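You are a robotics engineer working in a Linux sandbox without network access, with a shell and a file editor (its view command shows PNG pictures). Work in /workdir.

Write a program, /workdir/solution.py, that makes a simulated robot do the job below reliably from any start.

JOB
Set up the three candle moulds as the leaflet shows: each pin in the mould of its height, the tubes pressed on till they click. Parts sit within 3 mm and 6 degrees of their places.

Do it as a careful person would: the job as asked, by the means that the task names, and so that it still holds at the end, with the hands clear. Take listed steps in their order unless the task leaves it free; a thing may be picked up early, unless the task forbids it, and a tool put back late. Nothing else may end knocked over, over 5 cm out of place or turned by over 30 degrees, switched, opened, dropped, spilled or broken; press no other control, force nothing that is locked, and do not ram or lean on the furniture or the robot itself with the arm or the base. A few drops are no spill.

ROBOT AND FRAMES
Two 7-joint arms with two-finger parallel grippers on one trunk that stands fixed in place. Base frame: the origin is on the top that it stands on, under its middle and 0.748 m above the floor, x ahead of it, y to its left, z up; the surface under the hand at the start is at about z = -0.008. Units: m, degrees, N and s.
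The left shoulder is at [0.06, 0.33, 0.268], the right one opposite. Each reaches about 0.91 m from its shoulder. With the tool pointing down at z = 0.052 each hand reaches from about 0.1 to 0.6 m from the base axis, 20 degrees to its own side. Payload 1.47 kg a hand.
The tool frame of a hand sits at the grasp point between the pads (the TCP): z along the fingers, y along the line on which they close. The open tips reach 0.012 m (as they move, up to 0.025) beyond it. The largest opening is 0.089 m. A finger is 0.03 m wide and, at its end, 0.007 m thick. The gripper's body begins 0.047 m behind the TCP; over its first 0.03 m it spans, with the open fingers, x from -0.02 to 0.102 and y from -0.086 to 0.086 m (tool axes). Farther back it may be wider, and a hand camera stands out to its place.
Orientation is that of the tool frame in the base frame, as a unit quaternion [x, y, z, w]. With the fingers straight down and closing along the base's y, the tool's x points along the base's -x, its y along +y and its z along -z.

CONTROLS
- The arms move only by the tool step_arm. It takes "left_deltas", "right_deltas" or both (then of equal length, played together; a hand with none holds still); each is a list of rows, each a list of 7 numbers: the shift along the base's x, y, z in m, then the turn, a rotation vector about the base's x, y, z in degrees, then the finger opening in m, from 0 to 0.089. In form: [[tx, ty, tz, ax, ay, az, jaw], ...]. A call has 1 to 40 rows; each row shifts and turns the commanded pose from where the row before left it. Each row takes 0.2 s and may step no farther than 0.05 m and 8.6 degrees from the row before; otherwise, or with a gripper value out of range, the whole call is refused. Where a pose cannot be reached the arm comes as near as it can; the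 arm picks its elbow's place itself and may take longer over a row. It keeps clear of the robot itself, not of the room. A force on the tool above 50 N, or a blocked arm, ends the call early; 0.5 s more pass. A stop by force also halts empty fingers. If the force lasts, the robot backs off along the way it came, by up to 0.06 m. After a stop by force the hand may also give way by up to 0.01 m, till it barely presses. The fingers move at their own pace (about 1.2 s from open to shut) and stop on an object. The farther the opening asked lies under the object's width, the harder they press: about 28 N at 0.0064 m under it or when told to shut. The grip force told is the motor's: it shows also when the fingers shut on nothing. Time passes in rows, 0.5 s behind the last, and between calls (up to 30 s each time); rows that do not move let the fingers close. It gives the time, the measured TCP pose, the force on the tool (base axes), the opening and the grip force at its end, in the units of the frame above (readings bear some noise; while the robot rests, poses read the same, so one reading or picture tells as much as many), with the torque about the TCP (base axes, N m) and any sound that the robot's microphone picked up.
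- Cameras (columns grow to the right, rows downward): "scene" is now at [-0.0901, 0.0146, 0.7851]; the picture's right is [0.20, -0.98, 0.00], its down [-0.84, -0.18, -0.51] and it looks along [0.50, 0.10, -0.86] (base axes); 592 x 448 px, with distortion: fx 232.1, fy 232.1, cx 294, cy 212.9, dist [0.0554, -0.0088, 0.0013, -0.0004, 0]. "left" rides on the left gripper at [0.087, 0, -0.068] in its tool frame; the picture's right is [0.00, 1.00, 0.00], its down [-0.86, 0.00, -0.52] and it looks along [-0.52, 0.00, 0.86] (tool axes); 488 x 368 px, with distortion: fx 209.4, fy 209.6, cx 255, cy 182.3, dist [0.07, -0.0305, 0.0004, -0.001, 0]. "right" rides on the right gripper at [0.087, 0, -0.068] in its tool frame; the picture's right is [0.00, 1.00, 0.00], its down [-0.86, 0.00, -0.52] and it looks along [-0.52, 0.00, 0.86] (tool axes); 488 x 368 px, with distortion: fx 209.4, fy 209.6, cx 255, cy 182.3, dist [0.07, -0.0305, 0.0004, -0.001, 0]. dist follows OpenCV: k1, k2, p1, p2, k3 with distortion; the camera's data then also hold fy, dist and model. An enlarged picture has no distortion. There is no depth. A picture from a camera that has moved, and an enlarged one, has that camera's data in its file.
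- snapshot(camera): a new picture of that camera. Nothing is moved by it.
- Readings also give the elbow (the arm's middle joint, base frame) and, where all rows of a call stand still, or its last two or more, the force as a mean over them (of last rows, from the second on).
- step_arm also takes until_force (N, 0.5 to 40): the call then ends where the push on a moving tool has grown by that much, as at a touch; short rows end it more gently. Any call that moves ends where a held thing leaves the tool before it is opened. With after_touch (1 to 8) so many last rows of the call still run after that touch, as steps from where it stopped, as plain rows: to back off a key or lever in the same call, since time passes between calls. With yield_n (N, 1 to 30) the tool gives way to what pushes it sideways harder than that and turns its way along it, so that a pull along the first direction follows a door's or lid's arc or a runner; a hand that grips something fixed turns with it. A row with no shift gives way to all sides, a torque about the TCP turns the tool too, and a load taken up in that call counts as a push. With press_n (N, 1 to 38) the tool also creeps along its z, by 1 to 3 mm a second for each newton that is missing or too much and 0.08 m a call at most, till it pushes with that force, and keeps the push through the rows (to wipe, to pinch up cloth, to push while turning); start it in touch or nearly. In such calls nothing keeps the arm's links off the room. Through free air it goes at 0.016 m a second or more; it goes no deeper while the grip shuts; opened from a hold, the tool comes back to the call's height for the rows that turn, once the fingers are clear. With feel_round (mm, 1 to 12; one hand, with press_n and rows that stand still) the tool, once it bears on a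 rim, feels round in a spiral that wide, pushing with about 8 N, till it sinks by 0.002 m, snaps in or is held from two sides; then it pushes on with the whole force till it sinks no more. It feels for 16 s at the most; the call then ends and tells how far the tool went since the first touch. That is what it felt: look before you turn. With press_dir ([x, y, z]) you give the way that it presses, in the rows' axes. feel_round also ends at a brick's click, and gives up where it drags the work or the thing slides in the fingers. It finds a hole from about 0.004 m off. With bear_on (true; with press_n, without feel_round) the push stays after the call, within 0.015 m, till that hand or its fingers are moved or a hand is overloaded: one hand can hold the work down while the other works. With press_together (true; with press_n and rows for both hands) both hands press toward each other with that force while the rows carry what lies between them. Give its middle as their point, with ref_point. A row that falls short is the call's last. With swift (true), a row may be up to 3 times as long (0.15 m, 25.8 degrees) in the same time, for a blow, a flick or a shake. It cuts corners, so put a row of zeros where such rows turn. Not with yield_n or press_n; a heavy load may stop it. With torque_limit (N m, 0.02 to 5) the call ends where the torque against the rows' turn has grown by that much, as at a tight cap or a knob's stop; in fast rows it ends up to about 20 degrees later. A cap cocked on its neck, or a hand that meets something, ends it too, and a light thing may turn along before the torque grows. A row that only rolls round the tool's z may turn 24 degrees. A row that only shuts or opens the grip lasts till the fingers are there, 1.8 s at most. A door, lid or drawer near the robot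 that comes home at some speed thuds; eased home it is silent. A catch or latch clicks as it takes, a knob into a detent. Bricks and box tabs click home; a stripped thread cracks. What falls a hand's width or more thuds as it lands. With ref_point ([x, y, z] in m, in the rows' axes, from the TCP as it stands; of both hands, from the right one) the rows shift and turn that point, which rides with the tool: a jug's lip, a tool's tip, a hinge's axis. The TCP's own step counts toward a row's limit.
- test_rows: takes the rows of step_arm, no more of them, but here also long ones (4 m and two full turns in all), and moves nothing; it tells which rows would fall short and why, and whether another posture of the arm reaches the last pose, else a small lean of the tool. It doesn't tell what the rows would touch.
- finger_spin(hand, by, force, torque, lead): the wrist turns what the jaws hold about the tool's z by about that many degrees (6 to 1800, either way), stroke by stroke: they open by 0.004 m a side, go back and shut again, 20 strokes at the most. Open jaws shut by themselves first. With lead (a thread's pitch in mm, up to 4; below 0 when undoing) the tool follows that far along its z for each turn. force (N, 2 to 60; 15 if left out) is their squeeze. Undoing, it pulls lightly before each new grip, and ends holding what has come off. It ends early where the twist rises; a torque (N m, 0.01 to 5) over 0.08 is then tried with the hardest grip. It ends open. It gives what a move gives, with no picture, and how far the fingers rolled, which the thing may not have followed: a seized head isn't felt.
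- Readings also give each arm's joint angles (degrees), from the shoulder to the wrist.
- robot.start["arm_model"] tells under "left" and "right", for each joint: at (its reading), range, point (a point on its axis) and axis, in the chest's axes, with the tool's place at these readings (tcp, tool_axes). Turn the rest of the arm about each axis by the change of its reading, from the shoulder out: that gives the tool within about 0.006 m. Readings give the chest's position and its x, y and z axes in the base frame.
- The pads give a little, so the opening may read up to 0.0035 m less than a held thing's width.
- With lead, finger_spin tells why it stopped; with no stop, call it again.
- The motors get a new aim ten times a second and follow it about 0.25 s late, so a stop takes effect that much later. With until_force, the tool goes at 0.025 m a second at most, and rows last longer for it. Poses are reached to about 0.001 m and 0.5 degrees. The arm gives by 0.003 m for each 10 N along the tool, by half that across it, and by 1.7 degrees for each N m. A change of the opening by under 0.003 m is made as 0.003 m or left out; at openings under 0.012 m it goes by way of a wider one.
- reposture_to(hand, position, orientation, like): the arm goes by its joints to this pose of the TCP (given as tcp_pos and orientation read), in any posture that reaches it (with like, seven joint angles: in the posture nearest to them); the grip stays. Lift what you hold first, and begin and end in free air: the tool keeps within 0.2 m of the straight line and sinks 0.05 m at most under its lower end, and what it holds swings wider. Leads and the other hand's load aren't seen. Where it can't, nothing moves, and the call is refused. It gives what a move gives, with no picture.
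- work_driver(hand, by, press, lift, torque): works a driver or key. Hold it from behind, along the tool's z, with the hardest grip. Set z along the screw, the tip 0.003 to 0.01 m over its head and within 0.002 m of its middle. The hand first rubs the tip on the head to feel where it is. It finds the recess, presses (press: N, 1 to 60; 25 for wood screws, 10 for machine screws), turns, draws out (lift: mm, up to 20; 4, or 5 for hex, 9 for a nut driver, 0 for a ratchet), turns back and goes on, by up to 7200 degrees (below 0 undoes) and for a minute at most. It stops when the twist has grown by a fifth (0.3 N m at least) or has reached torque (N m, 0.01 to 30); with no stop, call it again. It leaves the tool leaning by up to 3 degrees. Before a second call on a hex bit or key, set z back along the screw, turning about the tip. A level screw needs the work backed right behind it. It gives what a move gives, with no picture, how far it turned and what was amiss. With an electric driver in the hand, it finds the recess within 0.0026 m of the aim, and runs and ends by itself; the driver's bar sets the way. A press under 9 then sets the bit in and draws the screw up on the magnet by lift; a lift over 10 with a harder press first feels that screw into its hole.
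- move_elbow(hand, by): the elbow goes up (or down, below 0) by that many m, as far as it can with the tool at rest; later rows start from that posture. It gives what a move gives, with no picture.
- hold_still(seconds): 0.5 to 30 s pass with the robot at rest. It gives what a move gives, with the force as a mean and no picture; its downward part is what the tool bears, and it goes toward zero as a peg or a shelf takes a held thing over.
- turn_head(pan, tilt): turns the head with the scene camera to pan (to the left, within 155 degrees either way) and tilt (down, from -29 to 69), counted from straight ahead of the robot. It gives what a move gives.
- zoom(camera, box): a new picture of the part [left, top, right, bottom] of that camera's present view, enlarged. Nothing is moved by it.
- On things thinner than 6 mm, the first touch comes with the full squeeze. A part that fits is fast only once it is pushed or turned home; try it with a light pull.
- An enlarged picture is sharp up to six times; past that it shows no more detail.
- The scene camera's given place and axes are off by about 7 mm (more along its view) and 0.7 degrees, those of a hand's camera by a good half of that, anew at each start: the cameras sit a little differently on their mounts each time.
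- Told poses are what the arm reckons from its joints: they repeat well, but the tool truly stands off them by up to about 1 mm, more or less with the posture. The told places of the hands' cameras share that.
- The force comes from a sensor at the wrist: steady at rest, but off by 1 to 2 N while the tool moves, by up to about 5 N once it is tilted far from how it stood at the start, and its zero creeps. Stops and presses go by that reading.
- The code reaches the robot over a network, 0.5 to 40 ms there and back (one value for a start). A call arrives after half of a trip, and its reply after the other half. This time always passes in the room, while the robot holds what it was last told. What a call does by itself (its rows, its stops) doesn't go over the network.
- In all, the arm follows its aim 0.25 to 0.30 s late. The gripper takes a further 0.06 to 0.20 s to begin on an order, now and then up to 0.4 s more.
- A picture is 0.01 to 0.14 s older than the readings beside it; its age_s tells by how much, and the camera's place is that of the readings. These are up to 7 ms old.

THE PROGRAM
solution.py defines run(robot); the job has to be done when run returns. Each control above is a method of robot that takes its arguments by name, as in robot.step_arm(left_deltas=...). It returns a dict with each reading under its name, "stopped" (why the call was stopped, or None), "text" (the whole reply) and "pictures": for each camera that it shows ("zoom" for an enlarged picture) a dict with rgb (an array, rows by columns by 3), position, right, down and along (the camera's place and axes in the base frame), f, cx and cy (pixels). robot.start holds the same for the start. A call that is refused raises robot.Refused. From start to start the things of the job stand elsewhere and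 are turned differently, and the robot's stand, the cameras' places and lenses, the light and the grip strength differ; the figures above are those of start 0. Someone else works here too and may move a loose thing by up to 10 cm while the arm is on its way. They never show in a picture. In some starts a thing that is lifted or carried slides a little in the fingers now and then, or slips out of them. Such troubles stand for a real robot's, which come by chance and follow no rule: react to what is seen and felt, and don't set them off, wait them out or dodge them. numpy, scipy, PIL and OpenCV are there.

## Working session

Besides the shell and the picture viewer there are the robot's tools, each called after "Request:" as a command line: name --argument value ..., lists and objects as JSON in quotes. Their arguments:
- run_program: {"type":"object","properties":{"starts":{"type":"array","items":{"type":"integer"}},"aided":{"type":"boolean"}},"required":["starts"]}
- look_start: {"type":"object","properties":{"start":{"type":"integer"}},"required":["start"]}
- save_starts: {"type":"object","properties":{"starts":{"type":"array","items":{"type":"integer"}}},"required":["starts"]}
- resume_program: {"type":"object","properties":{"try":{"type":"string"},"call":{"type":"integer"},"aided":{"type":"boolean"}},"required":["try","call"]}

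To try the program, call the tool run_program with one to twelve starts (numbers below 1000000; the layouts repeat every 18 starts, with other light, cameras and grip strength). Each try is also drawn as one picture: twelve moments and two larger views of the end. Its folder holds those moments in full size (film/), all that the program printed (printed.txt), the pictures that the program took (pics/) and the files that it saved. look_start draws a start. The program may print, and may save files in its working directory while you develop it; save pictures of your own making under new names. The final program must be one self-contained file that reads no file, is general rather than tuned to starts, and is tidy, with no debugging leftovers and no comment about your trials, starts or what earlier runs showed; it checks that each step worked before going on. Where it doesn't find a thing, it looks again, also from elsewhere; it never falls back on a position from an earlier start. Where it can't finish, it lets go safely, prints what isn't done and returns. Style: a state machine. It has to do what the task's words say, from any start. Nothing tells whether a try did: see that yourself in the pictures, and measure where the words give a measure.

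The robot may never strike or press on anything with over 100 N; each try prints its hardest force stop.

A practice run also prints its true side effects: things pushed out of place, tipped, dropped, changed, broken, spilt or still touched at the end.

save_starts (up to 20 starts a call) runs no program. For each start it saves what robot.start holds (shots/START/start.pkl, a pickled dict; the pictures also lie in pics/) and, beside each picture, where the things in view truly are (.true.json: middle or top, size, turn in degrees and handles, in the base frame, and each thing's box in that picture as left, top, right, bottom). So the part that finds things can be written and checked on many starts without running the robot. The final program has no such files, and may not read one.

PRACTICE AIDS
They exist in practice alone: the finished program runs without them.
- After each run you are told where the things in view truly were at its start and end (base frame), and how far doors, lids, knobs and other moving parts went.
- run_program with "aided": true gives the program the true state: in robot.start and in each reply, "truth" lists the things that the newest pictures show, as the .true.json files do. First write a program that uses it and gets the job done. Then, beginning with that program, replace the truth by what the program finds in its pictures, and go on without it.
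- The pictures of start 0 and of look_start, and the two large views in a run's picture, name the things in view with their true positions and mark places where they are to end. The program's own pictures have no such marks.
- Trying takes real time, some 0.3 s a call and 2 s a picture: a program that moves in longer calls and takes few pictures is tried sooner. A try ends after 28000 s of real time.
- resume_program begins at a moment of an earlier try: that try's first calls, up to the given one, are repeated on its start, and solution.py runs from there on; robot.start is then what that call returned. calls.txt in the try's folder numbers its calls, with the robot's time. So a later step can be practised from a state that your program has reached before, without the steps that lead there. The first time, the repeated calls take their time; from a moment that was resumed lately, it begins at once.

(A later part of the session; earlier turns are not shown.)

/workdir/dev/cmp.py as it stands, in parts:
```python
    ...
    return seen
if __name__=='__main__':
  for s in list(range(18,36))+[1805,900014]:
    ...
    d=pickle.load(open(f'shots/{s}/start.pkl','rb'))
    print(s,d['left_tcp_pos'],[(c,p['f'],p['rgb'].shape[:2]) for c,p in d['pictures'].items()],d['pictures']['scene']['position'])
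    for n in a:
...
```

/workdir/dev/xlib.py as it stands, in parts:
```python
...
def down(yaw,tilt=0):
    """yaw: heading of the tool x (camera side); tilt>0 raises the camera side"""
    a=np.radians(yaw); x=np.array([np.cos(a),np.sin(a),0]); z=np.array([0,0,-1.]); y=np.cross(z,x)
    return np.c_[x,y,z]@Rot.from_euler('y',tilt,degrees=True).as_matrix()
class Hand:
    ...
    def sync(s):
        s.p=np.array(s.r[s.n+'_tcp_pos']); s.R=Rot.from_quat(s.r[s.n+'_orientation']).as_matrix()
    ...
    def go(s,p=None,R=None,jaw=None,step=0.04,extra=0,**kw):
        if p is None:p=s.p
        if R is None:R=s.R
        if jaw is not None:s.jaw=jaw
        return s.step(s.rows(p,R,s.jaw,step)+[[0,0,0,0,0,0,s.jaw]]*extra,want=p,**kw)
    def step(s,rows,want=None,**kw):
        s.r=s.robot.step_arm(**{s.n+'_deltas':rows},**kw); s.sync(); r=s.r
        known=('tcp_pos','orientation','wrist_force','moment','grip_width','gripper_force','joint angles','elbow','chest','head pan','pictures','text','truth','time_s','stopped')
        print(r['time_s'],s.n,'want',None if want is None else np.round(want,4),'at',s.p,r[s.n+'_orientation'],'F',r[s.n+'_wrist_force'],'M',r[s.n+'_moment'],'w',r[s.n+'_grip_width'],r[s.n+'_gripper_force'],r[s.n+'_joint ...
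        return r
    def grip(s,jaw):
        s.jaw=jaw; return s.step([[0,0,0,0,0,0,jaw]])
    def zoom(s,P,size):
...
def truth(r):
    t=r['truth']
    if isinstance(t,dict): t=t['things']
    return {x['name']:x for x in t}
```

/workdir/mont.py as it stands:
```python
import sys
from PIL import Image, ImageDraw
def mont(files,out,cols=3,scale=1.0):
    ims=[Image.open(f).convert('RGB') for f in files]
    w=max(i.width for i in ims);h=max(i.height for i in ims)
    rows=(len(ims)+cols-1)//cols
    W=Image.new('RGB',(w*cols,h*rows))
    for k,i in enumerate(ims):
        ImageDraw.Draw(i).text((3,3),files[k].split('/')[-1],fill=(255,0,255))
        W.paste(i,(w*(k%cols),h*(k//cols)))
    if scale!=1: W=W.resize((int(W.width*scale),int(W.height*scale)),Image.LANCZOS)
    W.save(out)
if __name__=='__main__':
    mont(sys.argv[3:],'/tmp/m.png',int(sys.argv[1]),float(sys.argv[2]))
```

View /tmp/m.png

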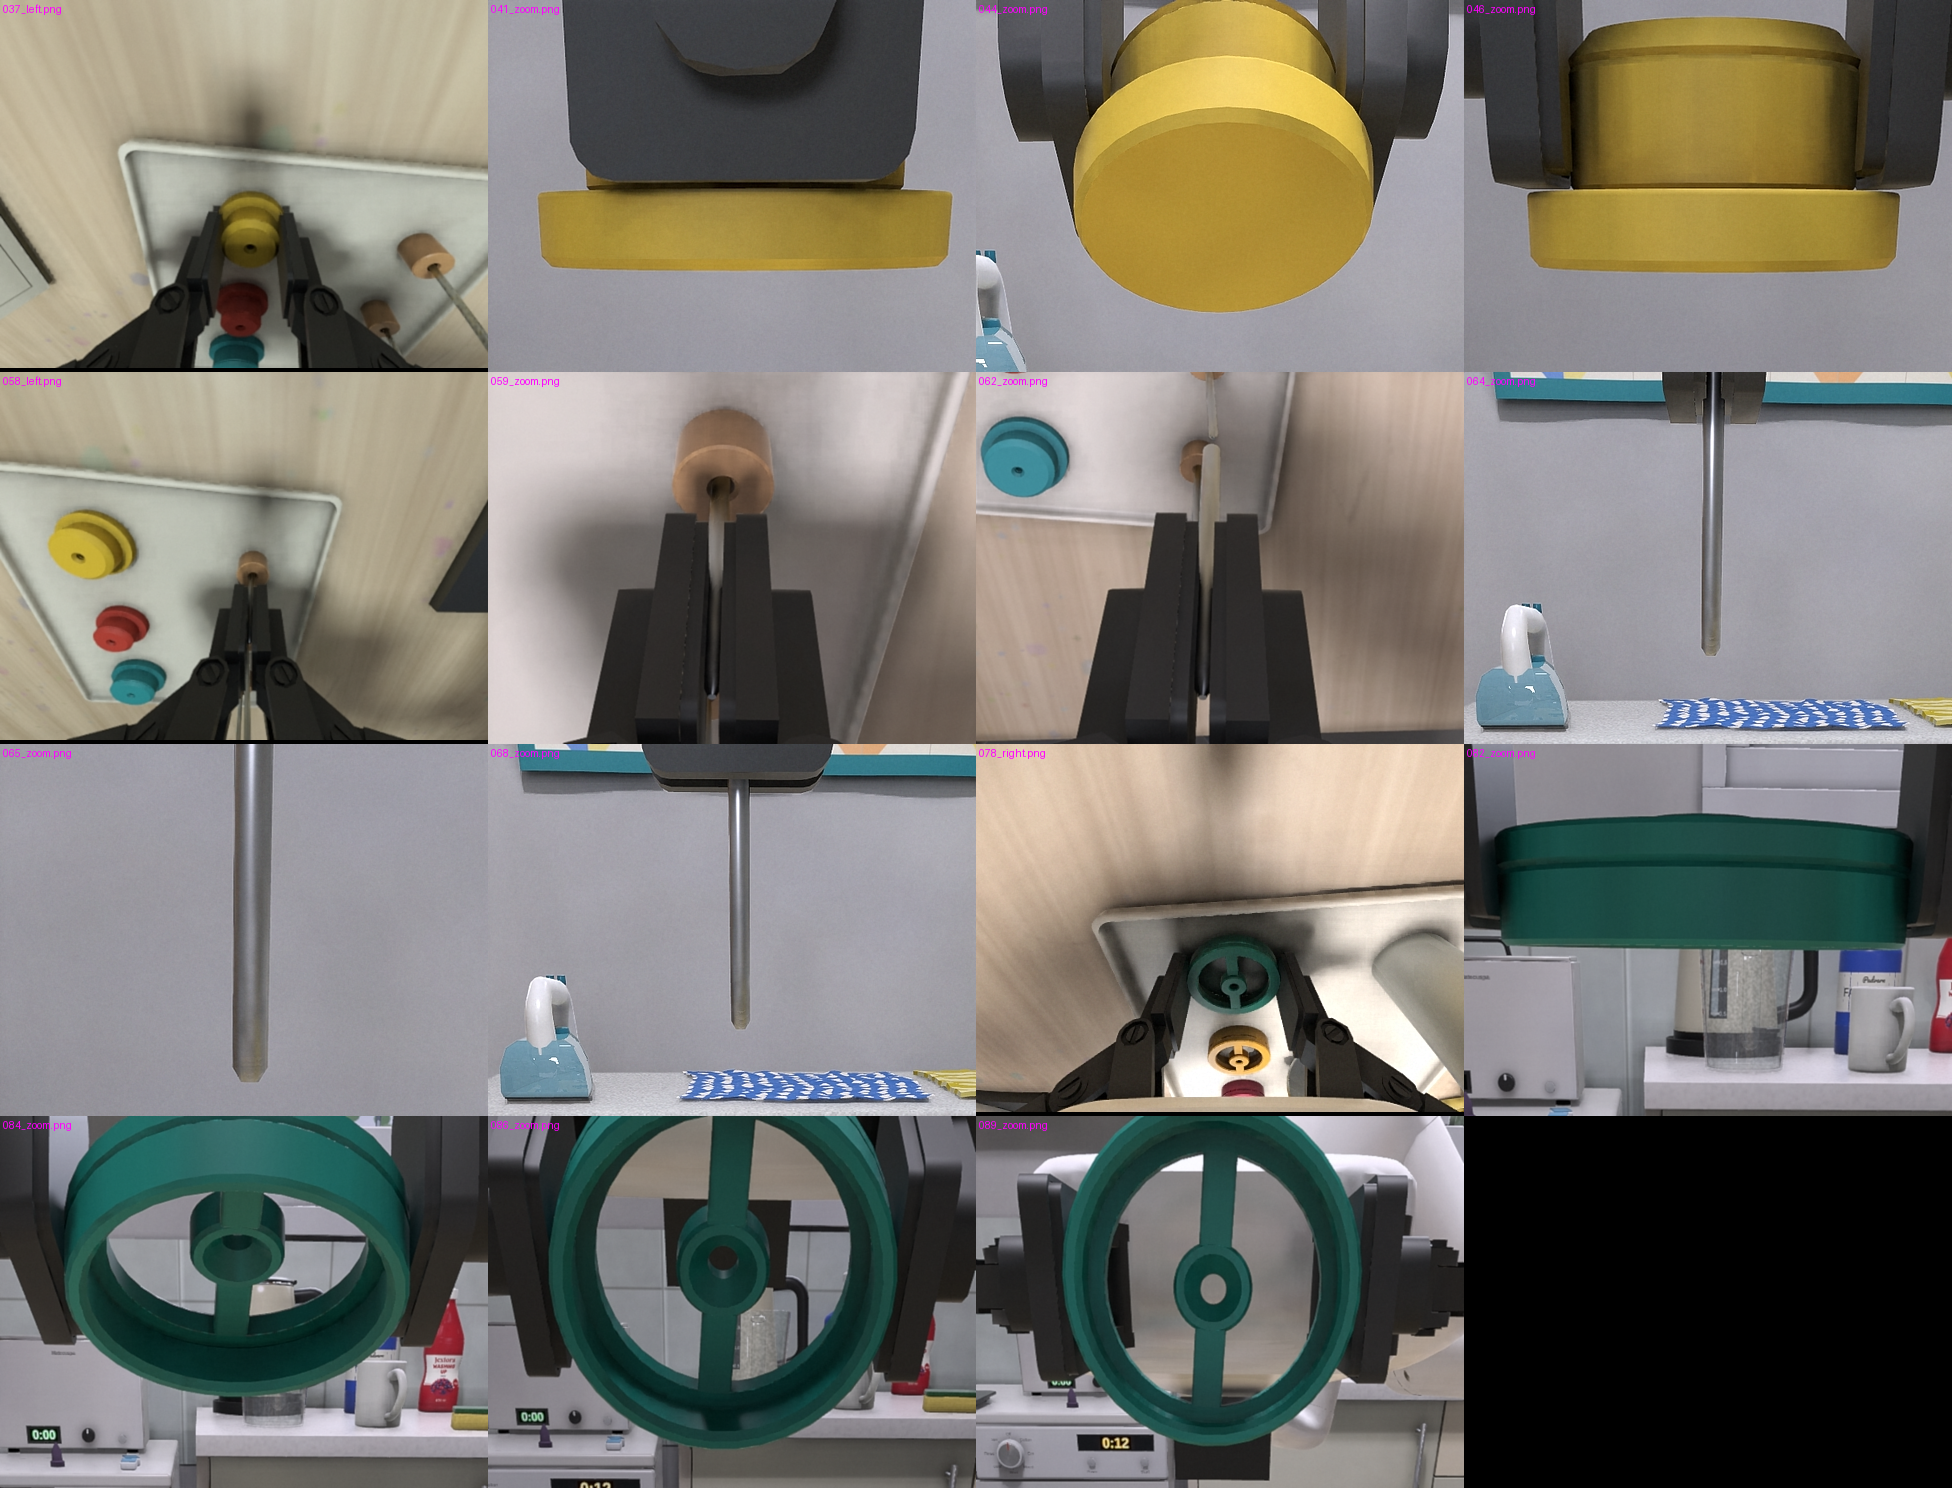

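View /tmp/f.png

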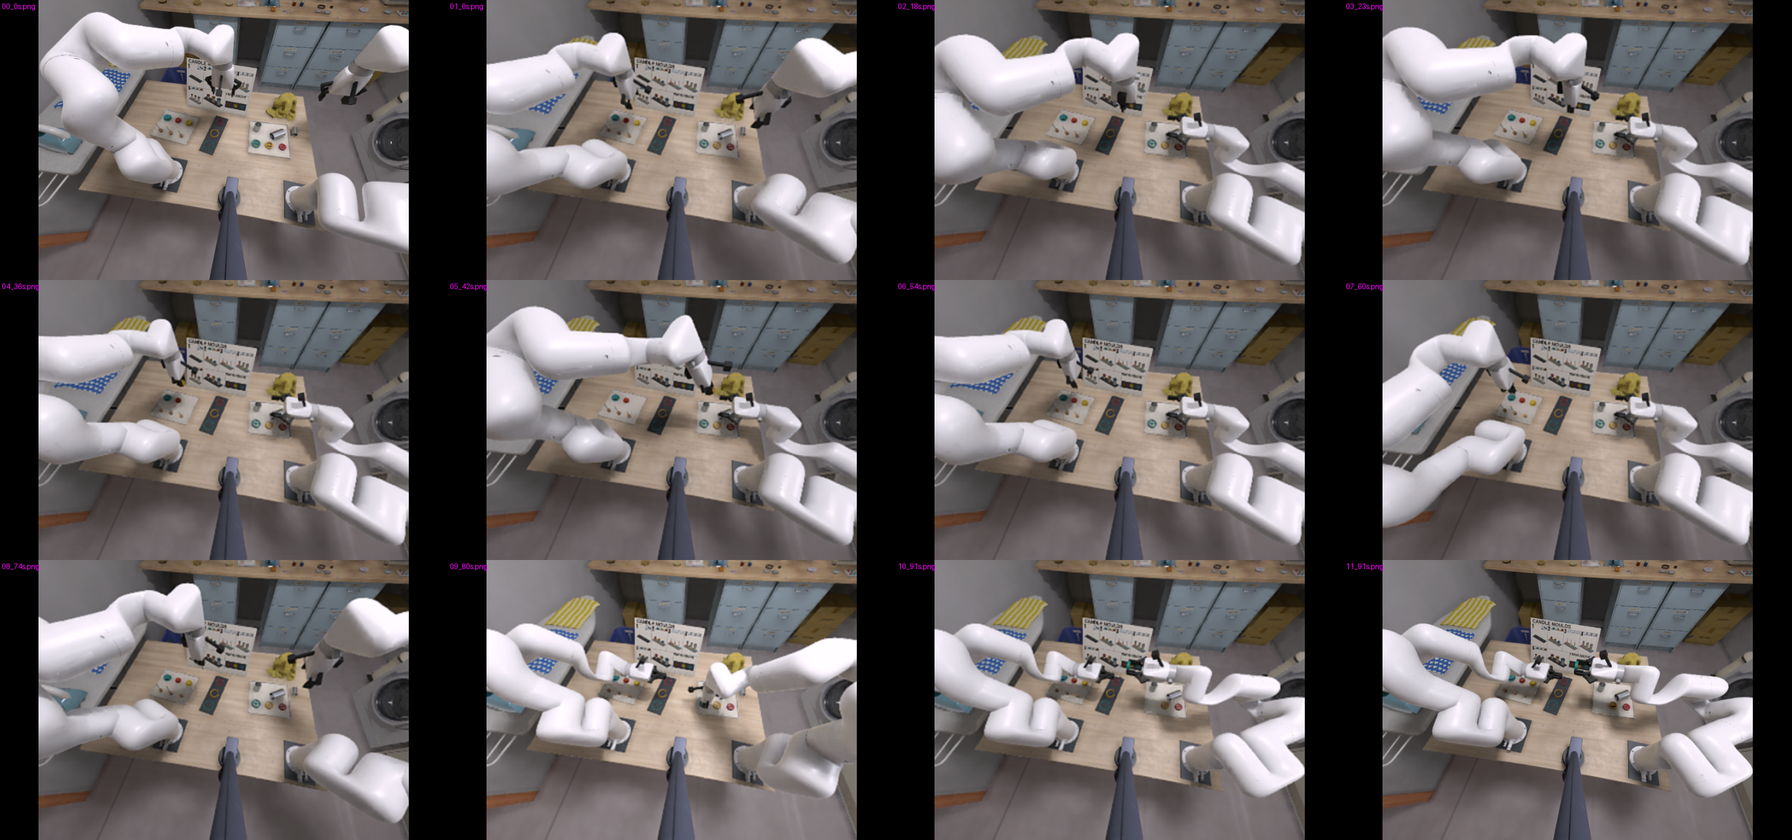

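```bash
cd /workdir; cat > dev/rect.py <<'E'
import json,numpy as np,cv2
from PIL import Image
def load(f):
    p=json.load(open(f.replace('.png','.json'))); p={k:(np.array(v) if isinstance(v,list) else v) for k,v in p.items()}; p['rgb']=np.array(Image.open(f).convert('RGB')); return p
def proj(p,P):
    q=(P-p['position'])@np.c_[p['right'],p['down'],p['along']]
    return np.stack([q[...,0]/q[...,2]*p['f']+p['cx'],q[...,1]/q[...,2]*p['f']+p['cy']],-1)
def rect(f,O,u,v,W,H,res=0.0001,grid=0.005,gain=1):
    p=load(f); a,b=np.meshgrid(np.arange(-W/2,W/2,res),np.arange(-H/2,H/2,res))
    P=np.array(O)+a[...,None]*np.array(u)+b[...,None]*np.array(v)
    m=proj(p,P).astype(np.float32); im=cv2.remap(p['rgb'],m[...,0],m[...,1],cv2.INTER_CUBIC)
    im=np.clip(im*float(gain),0,255).astype(np.uint8)
    n=int(round(grid/res)); h,w=im.shape[:2]
    for x in range((w//2)%n,w,n):
        for y in range((h//2)%n,h,n): cv2.circle(im,(x,y),1,(255,0,255),-1)
    return im
if __name__=='__main__':
    d='runs/005_start0/pics/'; e='runs/003_start0/pics/'
    a=[rect(d+'046_zoom.png',[0.33,-0.0607,0.293],[1,0,0],[0,0,-1],0.06,0.03),rect(d+'082_zoom.png',[0.33,0.04,0.29],[1,0,0],[0,0,-1],0.06,0.03,gain=1.6),rect(d+'065_zoom.png',[0.33,-0.06,0.285],[1,0,0],[0,0,-1],0.06,0.03)]
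    b=[rect(e+'016_zoom.png',[0.383,0.337,0.016],[1,0,0],[0,1,0],0.06,0.06),rect(e+'022_zoom.png',[0.34,0.156,0.007],[1,0,0],[0,1,0],0.06,0.06),rect(e+'030_zoom.png',[0.326,-0.18,0.0085],[1,0,0],[0,1,0],0.06,0.06,gain=1.6)]
    c=[rect(d+'089_zoom.png',[0.332,0.06,0.287],[1,0,0],[0,0,1],0.06,0.06,gain=1.8),rect(e+'032_zoom.png',[0.422,-0.097,0.059],[1,0,0],[0,1,0],0.06,0.06),rect(d+'026_zoom.png',[0.33,0.08,0.287],[1,0,0],[0,0,-1],0.18,0.18,res=0.0003,grid=0.009)]
    Image.fromarray(np.vstack([np.hstack([i[:,:600] for i in r]) for r in (a,b,c)])).save('/tmp/m.png')
    p=load('runs/002_start0/pics/009_zoom.png')
    for uv in [(326,98),(272,212),(213,338),(291,30),(415,66),(113,385),(253,436)]:
        dd=p['along']+p['right']*(uv[0]-p['cx'])/p['f']+p['down']*(uv[1]-p['cy'])/p['f']; print(p['position']+dd*(0.005-p['position'][2])/dd[2])
E
python3 dev/rect.py
```

```text
[0.43844412 0.1430975  0.005     ]
[0.34976913 0.15716094 0.005     ]
[0.26067729 0.17091688 0.005     ]
[0.48645054 0.17698523 0.005     ]
[0.47457021 0.09245869 0.005     ]
[0.22051498 0.21900359 0.005     ]
[0.20679191 0.13396269 0.005     ]
```

View /tmp/m.png

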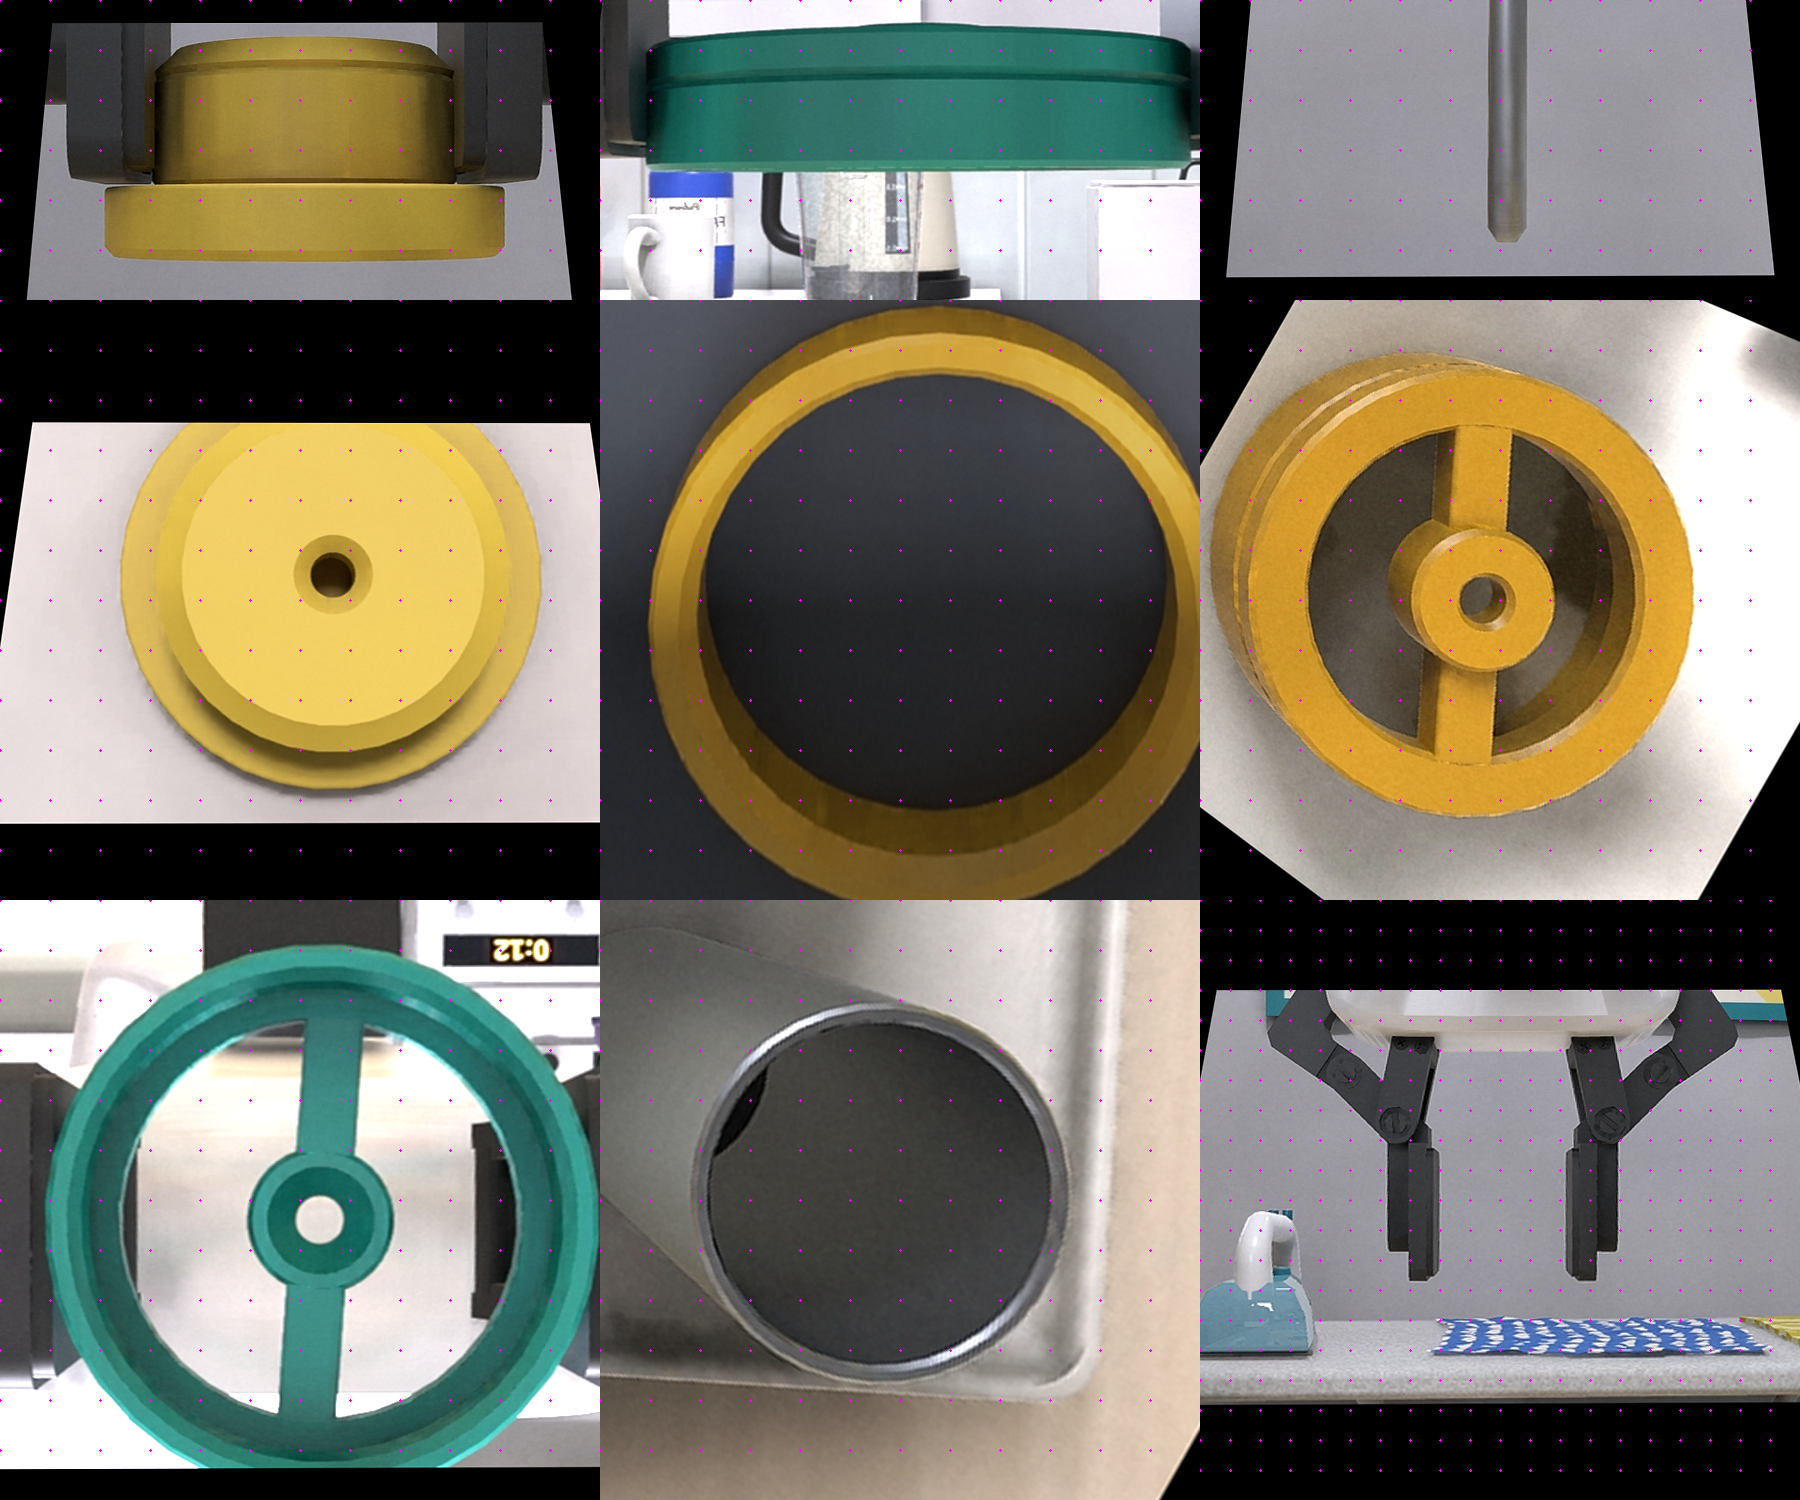

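```bash
cd /workdir; python3 - <<'E'
import re
s=open('dev/xlib.py').read()
s=s.replace("'time_s','stopped')","'time_s','stopped','joints allow')")
s+='''
def tip(w): return 0.012+np.sqrt(0.055**2-(w/2-0.009)**2)-0.042039
def show(r,*names):
    for n,t in truth(r).items():
        if any(k in n for k in names): print('    TRUE',n,t['centre'],t['yaw'],t['tilt'],t['foot_top_z'])
'''
open('dev/xlib.py','w').write(s)
E
cat > dev/e3.py <<'E'
def run(robot):
    L=Hand(robot,'left');R=Hand(robot,'right')
    Z=np.array([0,0,1.])
    L.go([0.36,0.3,0.25],down(-90))
    P=np.array([0.383,0.337,-0.0045]);G=np.array([0.34,0.156,0.0015])
    h=0.0095+tip(0.035)
    D=down(-90)
    L.go(P+Z*0.1,D,jaw=0.055);L.go(P+Z*h,D); L.grip(0.033);L.go(P+Z*0.12,D)
    L.go(G+Z*0.12,D);L.go(G+Z*(h+0.012),D);L.go(G+Z*(h+0.010),D);L.zoom(G+Z*0.01,0.08)
    L.go(G+Z*(h-0.005),D,step=0.002,until_force=5);L.grip(0.055);L.go(G+Z*0.08,D);show(L.zoom(G,0.08),'medium','plate')
    P=np.array([0.294,0.489,0.074])
    L.go(G+Z*0.2,D);L.go(P+Z*0.12,D,jaw=0.03);L.go(P+Z*0.03,D);L.go(P,D);L.grip(0);L.go(P+Z*0.13,D)
    L.go(G+Z*0.2,D);L.go(G+Z*(0.079+0.03),D);L.go(G+Z*(0.079+0.024),D);show(L.zoom(G+Z*0.03,0.05),'medium wick')
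    L.go(G+Z*(0.079-0.003),D,step=0.002,until_force=5);show(L.zoom(G+Z*0.03,0.05),'medium','plate');L.grip(0.03);L.go(G+Z*0.15,D);show(L.zoom(G+Z*0.04,0.1),'medium','plate')
    L.go([0.33,0.35,0.25],D)
    D=down(90)
    P=np.array([0.422,-0.097,-0.004]);h=0.063
    R.go(P+Z*0.25,D,jaw=0.065);R.go(P+Z*0.1,D);R.go(P+Z*h,D);R.grip(0);R.go(P+Z*0.2,D)
    R.go(G+Z*0.2,D);R.zoom(G+Z*0.1,0.15);R.go(G+Z*(h+0.03),D);R.go(G+Z*(h+0.024),D);show(R.zoom(G+Z*0.04,0.1),'medium','plate')
    for k in range(12):
        r=R.step([[0,0,-0.002,0,0,0,0],[0]*7,[0]*7])
        if r['right_wrist_force'][2]>30:break
    print(r['text'])
    r=R.step([[0]*7]*10,press_n=36);print(r['text'])
    show(R.zoom(G+Z*0.04,0.1),'medium','plate')
    R.grip(0.065);R.go(G+Z*0.15,D);show(R.zoom(G+Z*0.04,0.12),'medium','plate')
    P=np.array([0.326,-0.18,-0.004]);h=0.003+tip(0.046)
    D=down(94)
    R.go(P+Z*0.16,D,jaw=0.065);R.go(P+Z*0.06,D);R.go(P+Z*h,D);R.grip(0);R.go(P+Z*0.16,D)
    D=down(171)
    R.go(G+Z*0.16,D);T=G+Z*(0.008+0.063)
    R.go(T+Z*(h+0.02),D);R.go(T+Z*(h+0.015),D);R.zoom(T+Z*0.01,0.08)
    R.go(T+Z*(h-0.012),D,step=0.002,until_force=5);show(R.zoom(T,0.08),'medium','plate');R.grip(0.065);R.go(G+Z*0.15,D);show(R.zoom(G+Z*0.04,0.12),'medium','plate')
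E
cat dev/xlib.py dev/e3.py > solution.py
```

```text
(no output)
```

Request:
run_program --starts '[0]' --aided true

```text
start 0: the program ran to its end; ended at 95 s after 70 calls; force stops 0; side effects: none; picture: runs/006_start0/film.png
truly, at the start (base frame, m): mould plate middle [0.34, 0.156, -0.001], turned 171.0 degrees; small mould plug middle [0.39, 0.412, 0.006], turned -95.0 degrees; small centring cap middle [0.331, -0.256, 0.003], turned -86.0 degrees; medium mould plug middle [0.383, 0.337, 0.006], turned -95.0 degrees; medium centring cap middle [0.326, -0.18, 0.003], turned -86.0 degrees; large mould plug middle [0.396, 0.488, 0.006], turned -95.0 degrees; large centring cap middle [0.322, -0.103, 0.003], turned -86.0 degrees; small mould tube middle [0.451, -0.326, 0.008], turned -123.0 degrees; medium mould tube middle [0.422, -0.097, 0.027], turned -86.0 degrees; large mould tube middle [0.404, -0.222, 0.018], turned -45.0 degrees; leaflet middle [0.613, 0.183, 0.124], turned -92.0 degrees; yellow t-shirt middle [0.629, -0.258, 0.025], its own corners (two of the hem, then the upper outer ends) [[0.534, -0.295, -0.005], [0.626, -0.294, -0.007], [0.701, -0.327, -0.005], [0.59, -0.165, -0.007]], the middle of its top edge [0.721, -0.213, 0.002], 23% lying open; tube tray middle [0.377, -0.177, -0.003], turned -86.0 degrees; plug tray middle [0.346, 0.416, 0.001], turned -95.0 degrees
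truly, at the end (base frame, m): mould plate middle [0.34, 0.156, -0.001], turned 171.0 degrees; small mould plug middle [0.39, 0.412, 0.006], turned -95.0 degrees; short wick pin middle [0.283, 0.354, 0.028], turned -95.0 degrees; small centring cap middle [0.331, -0.256, 0.003], turned -86.0 degrees; medium mould plug middle [0.381, 0.336, 0.006], turned -99.0 degrees; medium wick pin middle [0.335, 0.201, 0.003], turned -176.0 degrees; medium centring cap middle [0.335, 0.243, 0.0], turned 69.0 degrees; large mould plug middle [0.396, 0.488, 0.006], turned -95.0 degrees; large centring cap middle [0.322, -0.103, 0.003], turned -86.0 degrees; small mould tube middle [0.451, -0.326, 0.008], turned -123.0 degrees; medium mould tube middle [0.343, 0.149, 0.037], turned -78.0 degrees; large mould tube middle [0.396, -0.227, 0.018], turned -146.0 degrees; plug tray middle [0.346, 0.416, 0.001], turned -95.0 degrees; leaflet middle [0.613, 0.183, 0.124], turned -92.0 degrees; tube tray middle [0.377, -0.177, -0.003], turned -86.0 degrees
truly, parts that move: iron heat dial turns from 0 (shut) to 270 (open) degrees: 0 at the start, 0 to 0 on the way, 0 at the end
, -6.0, -65.0, 162.3, -15.5, 20.9, -54.1] None {'left_mean force': [0.14, -0.08, -0.03], 'right_mean force': [-0.43, -0.35, 0.19]}
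83.2 right want [ 0.326 -0.18   0.156] at [ 0.326  -0.1796  0.1564] [0.682, 0.731, 0.001, -0.001] F [-0.3, -0.1, -0.1] M [0.02, -0.04, 0.0] w 0.0464 27.5 [73.9, -37.1, -43.3, 153.9, -28.9, 58.3, -40.9] None {}
86.6 right want [0.34   0.156  0.1615] at [0.3411 0.1554 0.1615] [0.081, 0.997, 0.001, -0.001] F [-0.1, -0.3, -0.3] M [0.03, -0.01, 0.01] w 0.0464 27.3 [96.9, 27.1, -43.6, 100.4, 21.2, 60.9, -124.7] None {}
88.4 right want [0.34   0.156  0.1186] at [0.3389 0.1568 0.118 ] [0.077, 0.997, -0.003, 0.002] F [-0.2, -0.4, -0.3] M [0.06, -0.04, 0.01] w 0.0464 28.0 [96.5, 31.0, -42.2, 102.8, 24.4, 55.9, -126.9] None {}
89.2 right want [0.34   0.156  0.1136] at [0.3401 0.1557 0.1134] [0.081, 0.997, 0.002, 0.0] F [-0.2, -0.2, -0.2] M [0.02, -0.04, 0.01] w 0.0464 27.2 [96.1, 31.1, -41.9, 103.4, 25.1, 54.9, -127.1] None {}
92.4 right want [0.34   0.156  0.0866] at [0.3404 0.1564 0.0963] [0.077, 0.997, 0.002, 0.001] F [0.2, -0.1, 1.3] M [0.02, -0.06, 0.01] w 0.0464 26.6 [94.8, 32.5, -40.2, 104.0, 25.9, 52.7, -128.1] stopped in row 13 (right hand): the force on the tool changed by as much as was asked; the commanded pose now lies on the row's line, as far along as the tool got {}
    TRUE mould plate [0.34, 0.156, -0.001] 171.0 0 [-0.008, 0.007]
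    TRUE medium mould plug [0.381, 0.336, 0.006] -99.0 0 [-0.005, 0.016]
    TRUE medium wick pin [0.334, 0.202, 0.004] -172.0 103 [-0.007, 0.016]
    TRUE medium centring cap [0.34, 0.157, 0.077] -10.0 1 [0.07, 0.085]
    TRUE medium mould tube [0.343, 0.147, 0.037] -78.0 19 [0.0, 0.075]
93.7 right want None at [0.3405 0.1556 0.0962] [0.077, 0.997, 0.002, 0.0] F [-0.3, -0.2, -0.1] M [0.03, -0.05, 0.0] w 0.0644 0.1 [94.8, 32.4, -40.2, 104.2, 25.8, 52.7, -128.1] None {'left_mean force': [0.15, -0.05, -0.03], 'right_mean force': [-0.08, -0.26, 0.2]}
94.8 right want [0.34   0.156  0.1515] at [0.3397 0.1564 0.1513] [0.077, 0.997, 0.0, 0.0] F [-0.3, -0.1, 0.0] M [0.01, -0.07, 0.01] w 0.0644 0.1 [95.6, 27.4, -41.7, 101.1, 20.8, 59.4, -124.8] None {}
    TRUE mould plate [0.34, 0.156, -0.001] 171.0 0 [-0.008, 0.007]
    TRUE medium mould plug [0.381, 0.336, 0.006] -99.0 0 [-0.005, 0.016]
    TRUE medium wick pin [0.335, 0.201, 0.003] -176.0 106 [-0.01, 0.017]
    TRUE medium centring cap [0.335, 0.243, 0.0] 69.0 171 [-0.011, 0.011]
    TRUE medium mould tube [0.343, 0.149, 0.037] -78.0 18 [0.0, 0.075]
```

```bash
cd /workdir; cut -c1-330 runs/006_start0/printed.txt | sed "s/'left_mean force.*//" | head -14;  python3 mont.py 4 0.7 $(ls runs/006_start0/pics/*.png | tail -n +4 | head -4)
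```

```text
3.0 left want [0.36 0.3  0.25] at [0.3599 0.3001 0.2503] [0.707, -0.707, -0.002, 0.001] F [0.1, 0.1, 0.2] M [0.0, 0.01, 0.02] w 0.0888 0.1 [17.6, -35.0, -9.8, 144.0, -6.0, 70.9, -78.4] None {}
4.6 left want [0.383  0.337  0.0955] at [0.383  0.3366 0.0952] [-0.707, 0.708, -0.002, 0.001] F [0.0, -0.2, 0.1] M [0.03, 0.0, 0.01] w 0.0548 0.1 [16.1, -15.8, -18.3, 157.1, -7.8, 38.0, -85.5] None {}
5.6 left want [0.383  0.337  0.0293] at [0.3832 0.3375 0.0289] [-0.706, 0.708, 0.001, -0.001] F [0.1, 0.2, -0.1] M [-0.02, 0.02, 0.01] w 0.0548 0.1 [18.3, -1.6, -19.9, 158.9, -1.5, 22.7, -90.5] None {}
7.0 left want None at [0.3832 0.3376 0.0291] [0.707, -0.707, 0.0, 0.0] F [0.1, 0.2, 0.1] M [-0.03, 0.04, 0.01] w 0.0336 1.8 [18.2, -1.7, -19.9, 159.0, -1.5, 22.6, -90.2] None {
8.2 left want [0.383  0.337  0.1155] at [0.3825 0.3366 0.1156] [-0.707, 0.707, -0.001, 0.001] F [0.4, -0.2, 0.1] M [0.04, 0.05, 0.01] w 0.0328 0.1 [15.9, -19.2, -17.8, 155.7, -8.5, 42.8, -84.6] None {}
10.6 left want [0.34   0.156  0.1215] at [0.3407 0.1566 0.1219] [0.707, -0.707, 0.0, 0.0] F [0.0, 0.0, 0.0] M [-0.01, 0.0, 0.01] w 0.0328 0.0 [30.1, -17.6, 1.6, 154.0, 0.7, 43.6, -58.8] None {}
11.6 left want [0.34   0.156  0.0473] at [0.3394 0.1567 0.0472] [0.707, -0.707, -0.001, 0.0] F [-0.3, 0.2, 0.1] M [-0.01, -0.03, 0.0] w 0.0328 0.0 [29.9, -4.6, 2.0, 157.6, 0.4, 27.1, -58.4] None {}
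13.2 left want [0.34   0.156  0.0453] at [0.3403 0.1551 0.0451] [0.707, -0.707, 0.0, 0.0] F [0.2, 0.1, 0.2] M [-0.01, 0.04, 0.0] w 0.0328 0.2 [30.0, -3.9, 2.1, 157.4, 0.3, 26.5, -58.3] None {}
15.4 left want [0.34   0.156  0.0303] at [0.3407 0.1554 0.0317] [0.707, -0.707, 0.0, 0.0] F [0.4, 0.1, 2.3] M [0.03, 0.06, 0.02] w 0.0328 0.4 [29.8, -1.1, 2.1, 157.6, 0.1, 23.5, -58.2] None {}
16.6 left want None at [0.3405 0.1556 0.0309] [0.707, -0.707, 0.0, 0.0] F [0.2, 0.2, 0.1] M [-0.01, 0.02, 0.02] w 0.0548 0.0 [29.8, -0.9, 2.1, 157.6, 0.1, 23.2, -58.2] None {
17.6 left want [0.34   0.156  0.0815] at [0.3394 0.1557 0.0815] [0.707, -0.707, 0.001, 0.0] F [0.2, -0.2, -0.2] M [0.04, 0.02, 0.02] w 0.0548 0.1 [29.9, -11.3, 2.2, 156.6, 0.8, 34.6, -58.6] None {}
    TRUE mould plate [0.34, 0.156, -0.001] 171.0 0 [-0.008, 0.007]
    TRUE medium mould plug [0.381, 0.336, 0.006] -99.0 0 [-0.005, 0.016]
    TRUE medium centring cap [0.326, -0.18, 0.003] -86.0 0 [-0.004, 0.009]
```

View /tmp/m.png

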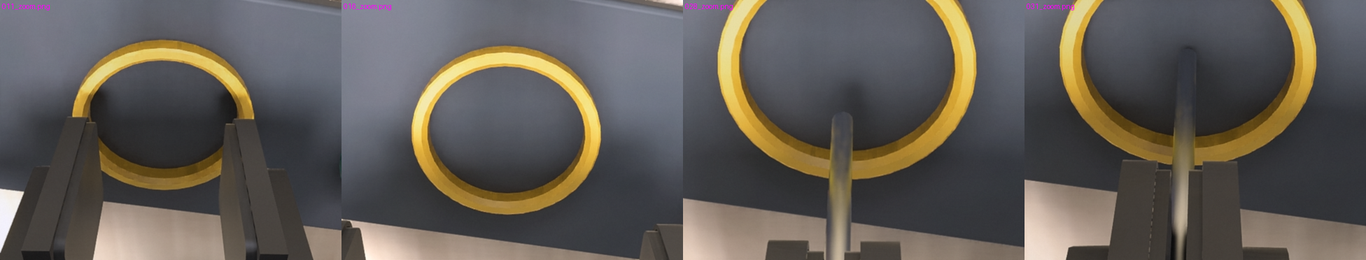

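```bash
cd /workdir; python3 - <<'E'
s=open('dev/xlib.py').read()
s=s.replace("s.r=s.robot.step_arm(**{s.n+'_deltas':rows},**kw); s.sync(); r=s.r","""s.r=s.robot.step_arm(**{s.n+'_deltas':rows},**kw); r=s.r
        m=np.array(r[s.n+'_tcp_pos']); d=np.array(rows)[:,:3].sum(0)
        if 'press_n' in kw: s.p=s.p+s.R[:,2]*((m-s.p)@s.R[:,2])
        elif r['stopped'] and d@d>0: s.p=s.p+d*((m-s.p)@d)/(d@d)
        else:
            s.p=s.p+d
            for q in rows: s.R=Rot.from_rotvec(q[3:6],degrees=True).as_matrix()@s.R""").replace("'at',s.p,","'at',m,")
open('dev/xlib.py','w').write(s)
E
sed -i 's/L.grip(0.033)/L.grip(0.029)/' dev/e3.py
cat dev/xlib.py dev/e3.py > solution.py
```

```text
(no output)
```

Request:
run_program --starts '[0]' --aided true

```text
start 0: the program ran to its end; ended at 92 s after 70 calls; force stops 1, the hardest at 52 N; side effects: none; picture: runs/007_start0/film.png
truly, at the start (base frame, m): mould plate middle [0.34, 0.156, -0.001], turned 171.0 degrees; small mould plug middle [0.39, 0.412, 0.006], turned -95.0 degrees; small centring cap middle [0.331, -0.256, 0.003], turned -86.0 degrees; medium mould plug middle [0.383, 0.337, 0.006], turned -95.0 degrees; medium centring cap middle [0.326, -0.18, 0.003], turned -86.0 degrees; large mould plug middle [0.396, 0.488, 0.006], turned -95.0 degrees; large centring cap middle [0.322, -0.103, 0.003], turned -86.0 degrees; small mould tube middle [0.451, -0.326, 0.008], turned -123.0 degrees; medium mould tube middle [0.422, -0.097, 0.027], turned -86.0 degrees; large mould tube middle [0.404, -0.222, 0.018], turned -45.0 degrees; leaflet middle [0.613, 0.183, 0.124], turned -92.0 degrees; yellow t-shirt middle [0.629, -0.258, 0.025], its own corners (two of the hem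, then the upper outer ends) [[0.534, -0.295, -0.005], [0.626, -0.294, -0.007], [0.701, -0.327, -0.005], [0.59, -0.165, -0.007]], the middle of its top edge [0.721, -0.213, 0.002], 23% lying open; tube tray middle [0.377, -0.177, -0.003], turned -86.0 degrees; plug tray middle [0.346, 0.416, 0.001], turned -95.0 degrees
truly, at the end (base frame, m): mould plate middle [0.34, 0.156, -0.001], turned 171.0 degrees; small mould plug middle [0.39, 0.412, 0.006], turned -95.0 degrees; short wick pin middle [0.283, 0.354, 0.028], turned -95.0 degrees; small centring cap middle [0.327, -0.256, 0.003], turned -86.0 degrees; medium mould plug middle [0.341, 0.156, 0.011], turned -95.0 degrees; medium wick pin middle [0.341, 0.156, 0.047], turned -96.0 degrees; medium centring cap middle [0.341, 0.156, 0.072], turned -16.0 degrees; large mould plug middle [0.396, 0.488, 0.006], turned -95.0 degrees; large centring cap middle [0.317, -0.104, 0.003], turned -86.0 degrees; small mould tube middle [0.451, -0.326, 0.008], turned -123.0 degrees; medium mould tube middle [0.341, 0.156, 0.041], turned -79.0 degrees; large mould tube middle [0.413, -0.215, 0.018], turned 35.0 degrees; plug tray middle [0.346, 0.416, 0.001], turned -95.0 degrees; leaflet middle [0.613, 0.183, 0.124], turned -92.0 degrees; tube tray middle [0.373, -0.176, -0.003], turned -86.0 degrees
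truly, parts that move: iron heat dial turns from 0 (shut) to 270 (open) degrees: 0 at the start, 0 to 0 on the way, 0 at the end
2 N'}
82.0 right want [ 0.326 -0.18   0.156] at [ 0.3263 -0.1798  0.1565] [0.683, 0.731, -0.014, -0.014] F [-0.2, -0.3, -0.2] M [0.04, -0.03, 0.0] w 0.0464 24.3 [76.3, -36.3, -45.9, 152.2, -27.7, 60.1, -41.8] None {'stops so far': '1, the hardest at 52 N'}
84.6 right want [0.34   0.156  0.1615] at [0.3408 0.1564 0.1605] [0.081, 0.997, -0.019, -0.003] F [0.0, -0.1, 0.0] M [0.01, -0.01, 0.01] w 0.046 23.1 [95.7, 29.0, -42.9, 97.5, 20.7, 64.2, -124.1] None {'stops so far': '1, the hardest at 52 N'}
85.6 right want [0.34   0.156  0.1186] at [0.3411 0.1556 0.119 ] [0.078, 0.997, -0.017, -0.003] F [-0.1, -0.3, 0.3] M [0.05, -0.03, 0.01] w 0.046 23.3 [95.4, 32.2, -42.0, 100.5, 23.9, 58.7, -126.6] None {'stops so far': '1, the hardest at 52 N'}
86.4 right want [0.34   0.156  0.1136] at [0.3415 0.1555 0.1139] [0.078, 0.997, -0.017, -0.003] F [-0.2, -0.4, -0.1] M [0.06, -0.03, 0.02] w 0.046 23.2 [95.1, 32.6, -41.6, 100.8, 24.2, 58.1, -126.8] None {'stops so far': '1, the hardest at 52 N'}
89.8 right want [0.34   0.156  0.0866] at [0.3411 0.1562 0.0879] [0.078, 0.997, -0.016, -0.003] F [0.3, -0.1, 1.7] M [0.09, -0.04, 0.0] w 0.046 23.5 [93.8, 34.6, -39.6, 101.9, 25.6, 54.9, -127.6] None {'stops so far': '1, the hardest at 52 N'}
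    TRUE mould plate [0.34, 0.156, -0.001] 171.0 0 [-0.008, 0.007]
    TRUE medium mould plug [0.341, 0.156, 0.011] -95.0 0 [0.001, 0.022]
    TRUE medium wick pin [0.341, 0.156, 0.047] -96.0 1 [0.008, 0.087]
    TRUE medium centring cap [0.342, 0.156, 0.072] -15.0 2 [0.065, 0.08]
    TRUE medium mould tube [0.341, 0.156, 0.041] -79.0 0 [0.009, 0.073]
91.0 right want None at [0.3409 0.1559 0.0872] [0.078, 0.997, -0.016, -0.003] F [-0.2, -0.3, 0.1] M [0.04, -0.04, 0.01] w 0.0652 0.0 [93.9, 34.6, -39.5, 102.0, 25.6, 54.7, -127.6] None {'left_mean force': [0.2, -0.06, 0.01], 'right_mean force': [-0.05, -0.14, 0.44], 'stops so far': '1, the hardest at 52 N'}
92.0 right want [0.34   0.156  0.1515] at [0.3407 0.1556 0.1521] [0.078, 0.997, -0.015, -0.002] F [0.3, -0.2, -0.1] M [0.02, 0.04, 0.01] w 0.0652 0.0 [96.5, 29.4, -43.6, 98.8, 21.7, 62.6, -125.2] None {'stops so far': '1, the hardest at 52 N'}
    TRUE mould plate [0.34, 0.156, -0.001] 171.0 0 [-0.008, 0.007]
    TRUE medium mould plug [0.341, 0.156, 0.011] -95.0 0 [0.001, 0.022]
    TRUE medium wick pin [0.341, 0.156, 0.047] -96.0 0 [0.008, 0.087]
    TRUE medium centring cap [0.341, 0.156, 0.072] -16.0 0 [0.065, 0.078]
    TRUE medium mould tube [0.341, 0.156, 0.041] -79.0 0 [0.009, 0.073]
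```

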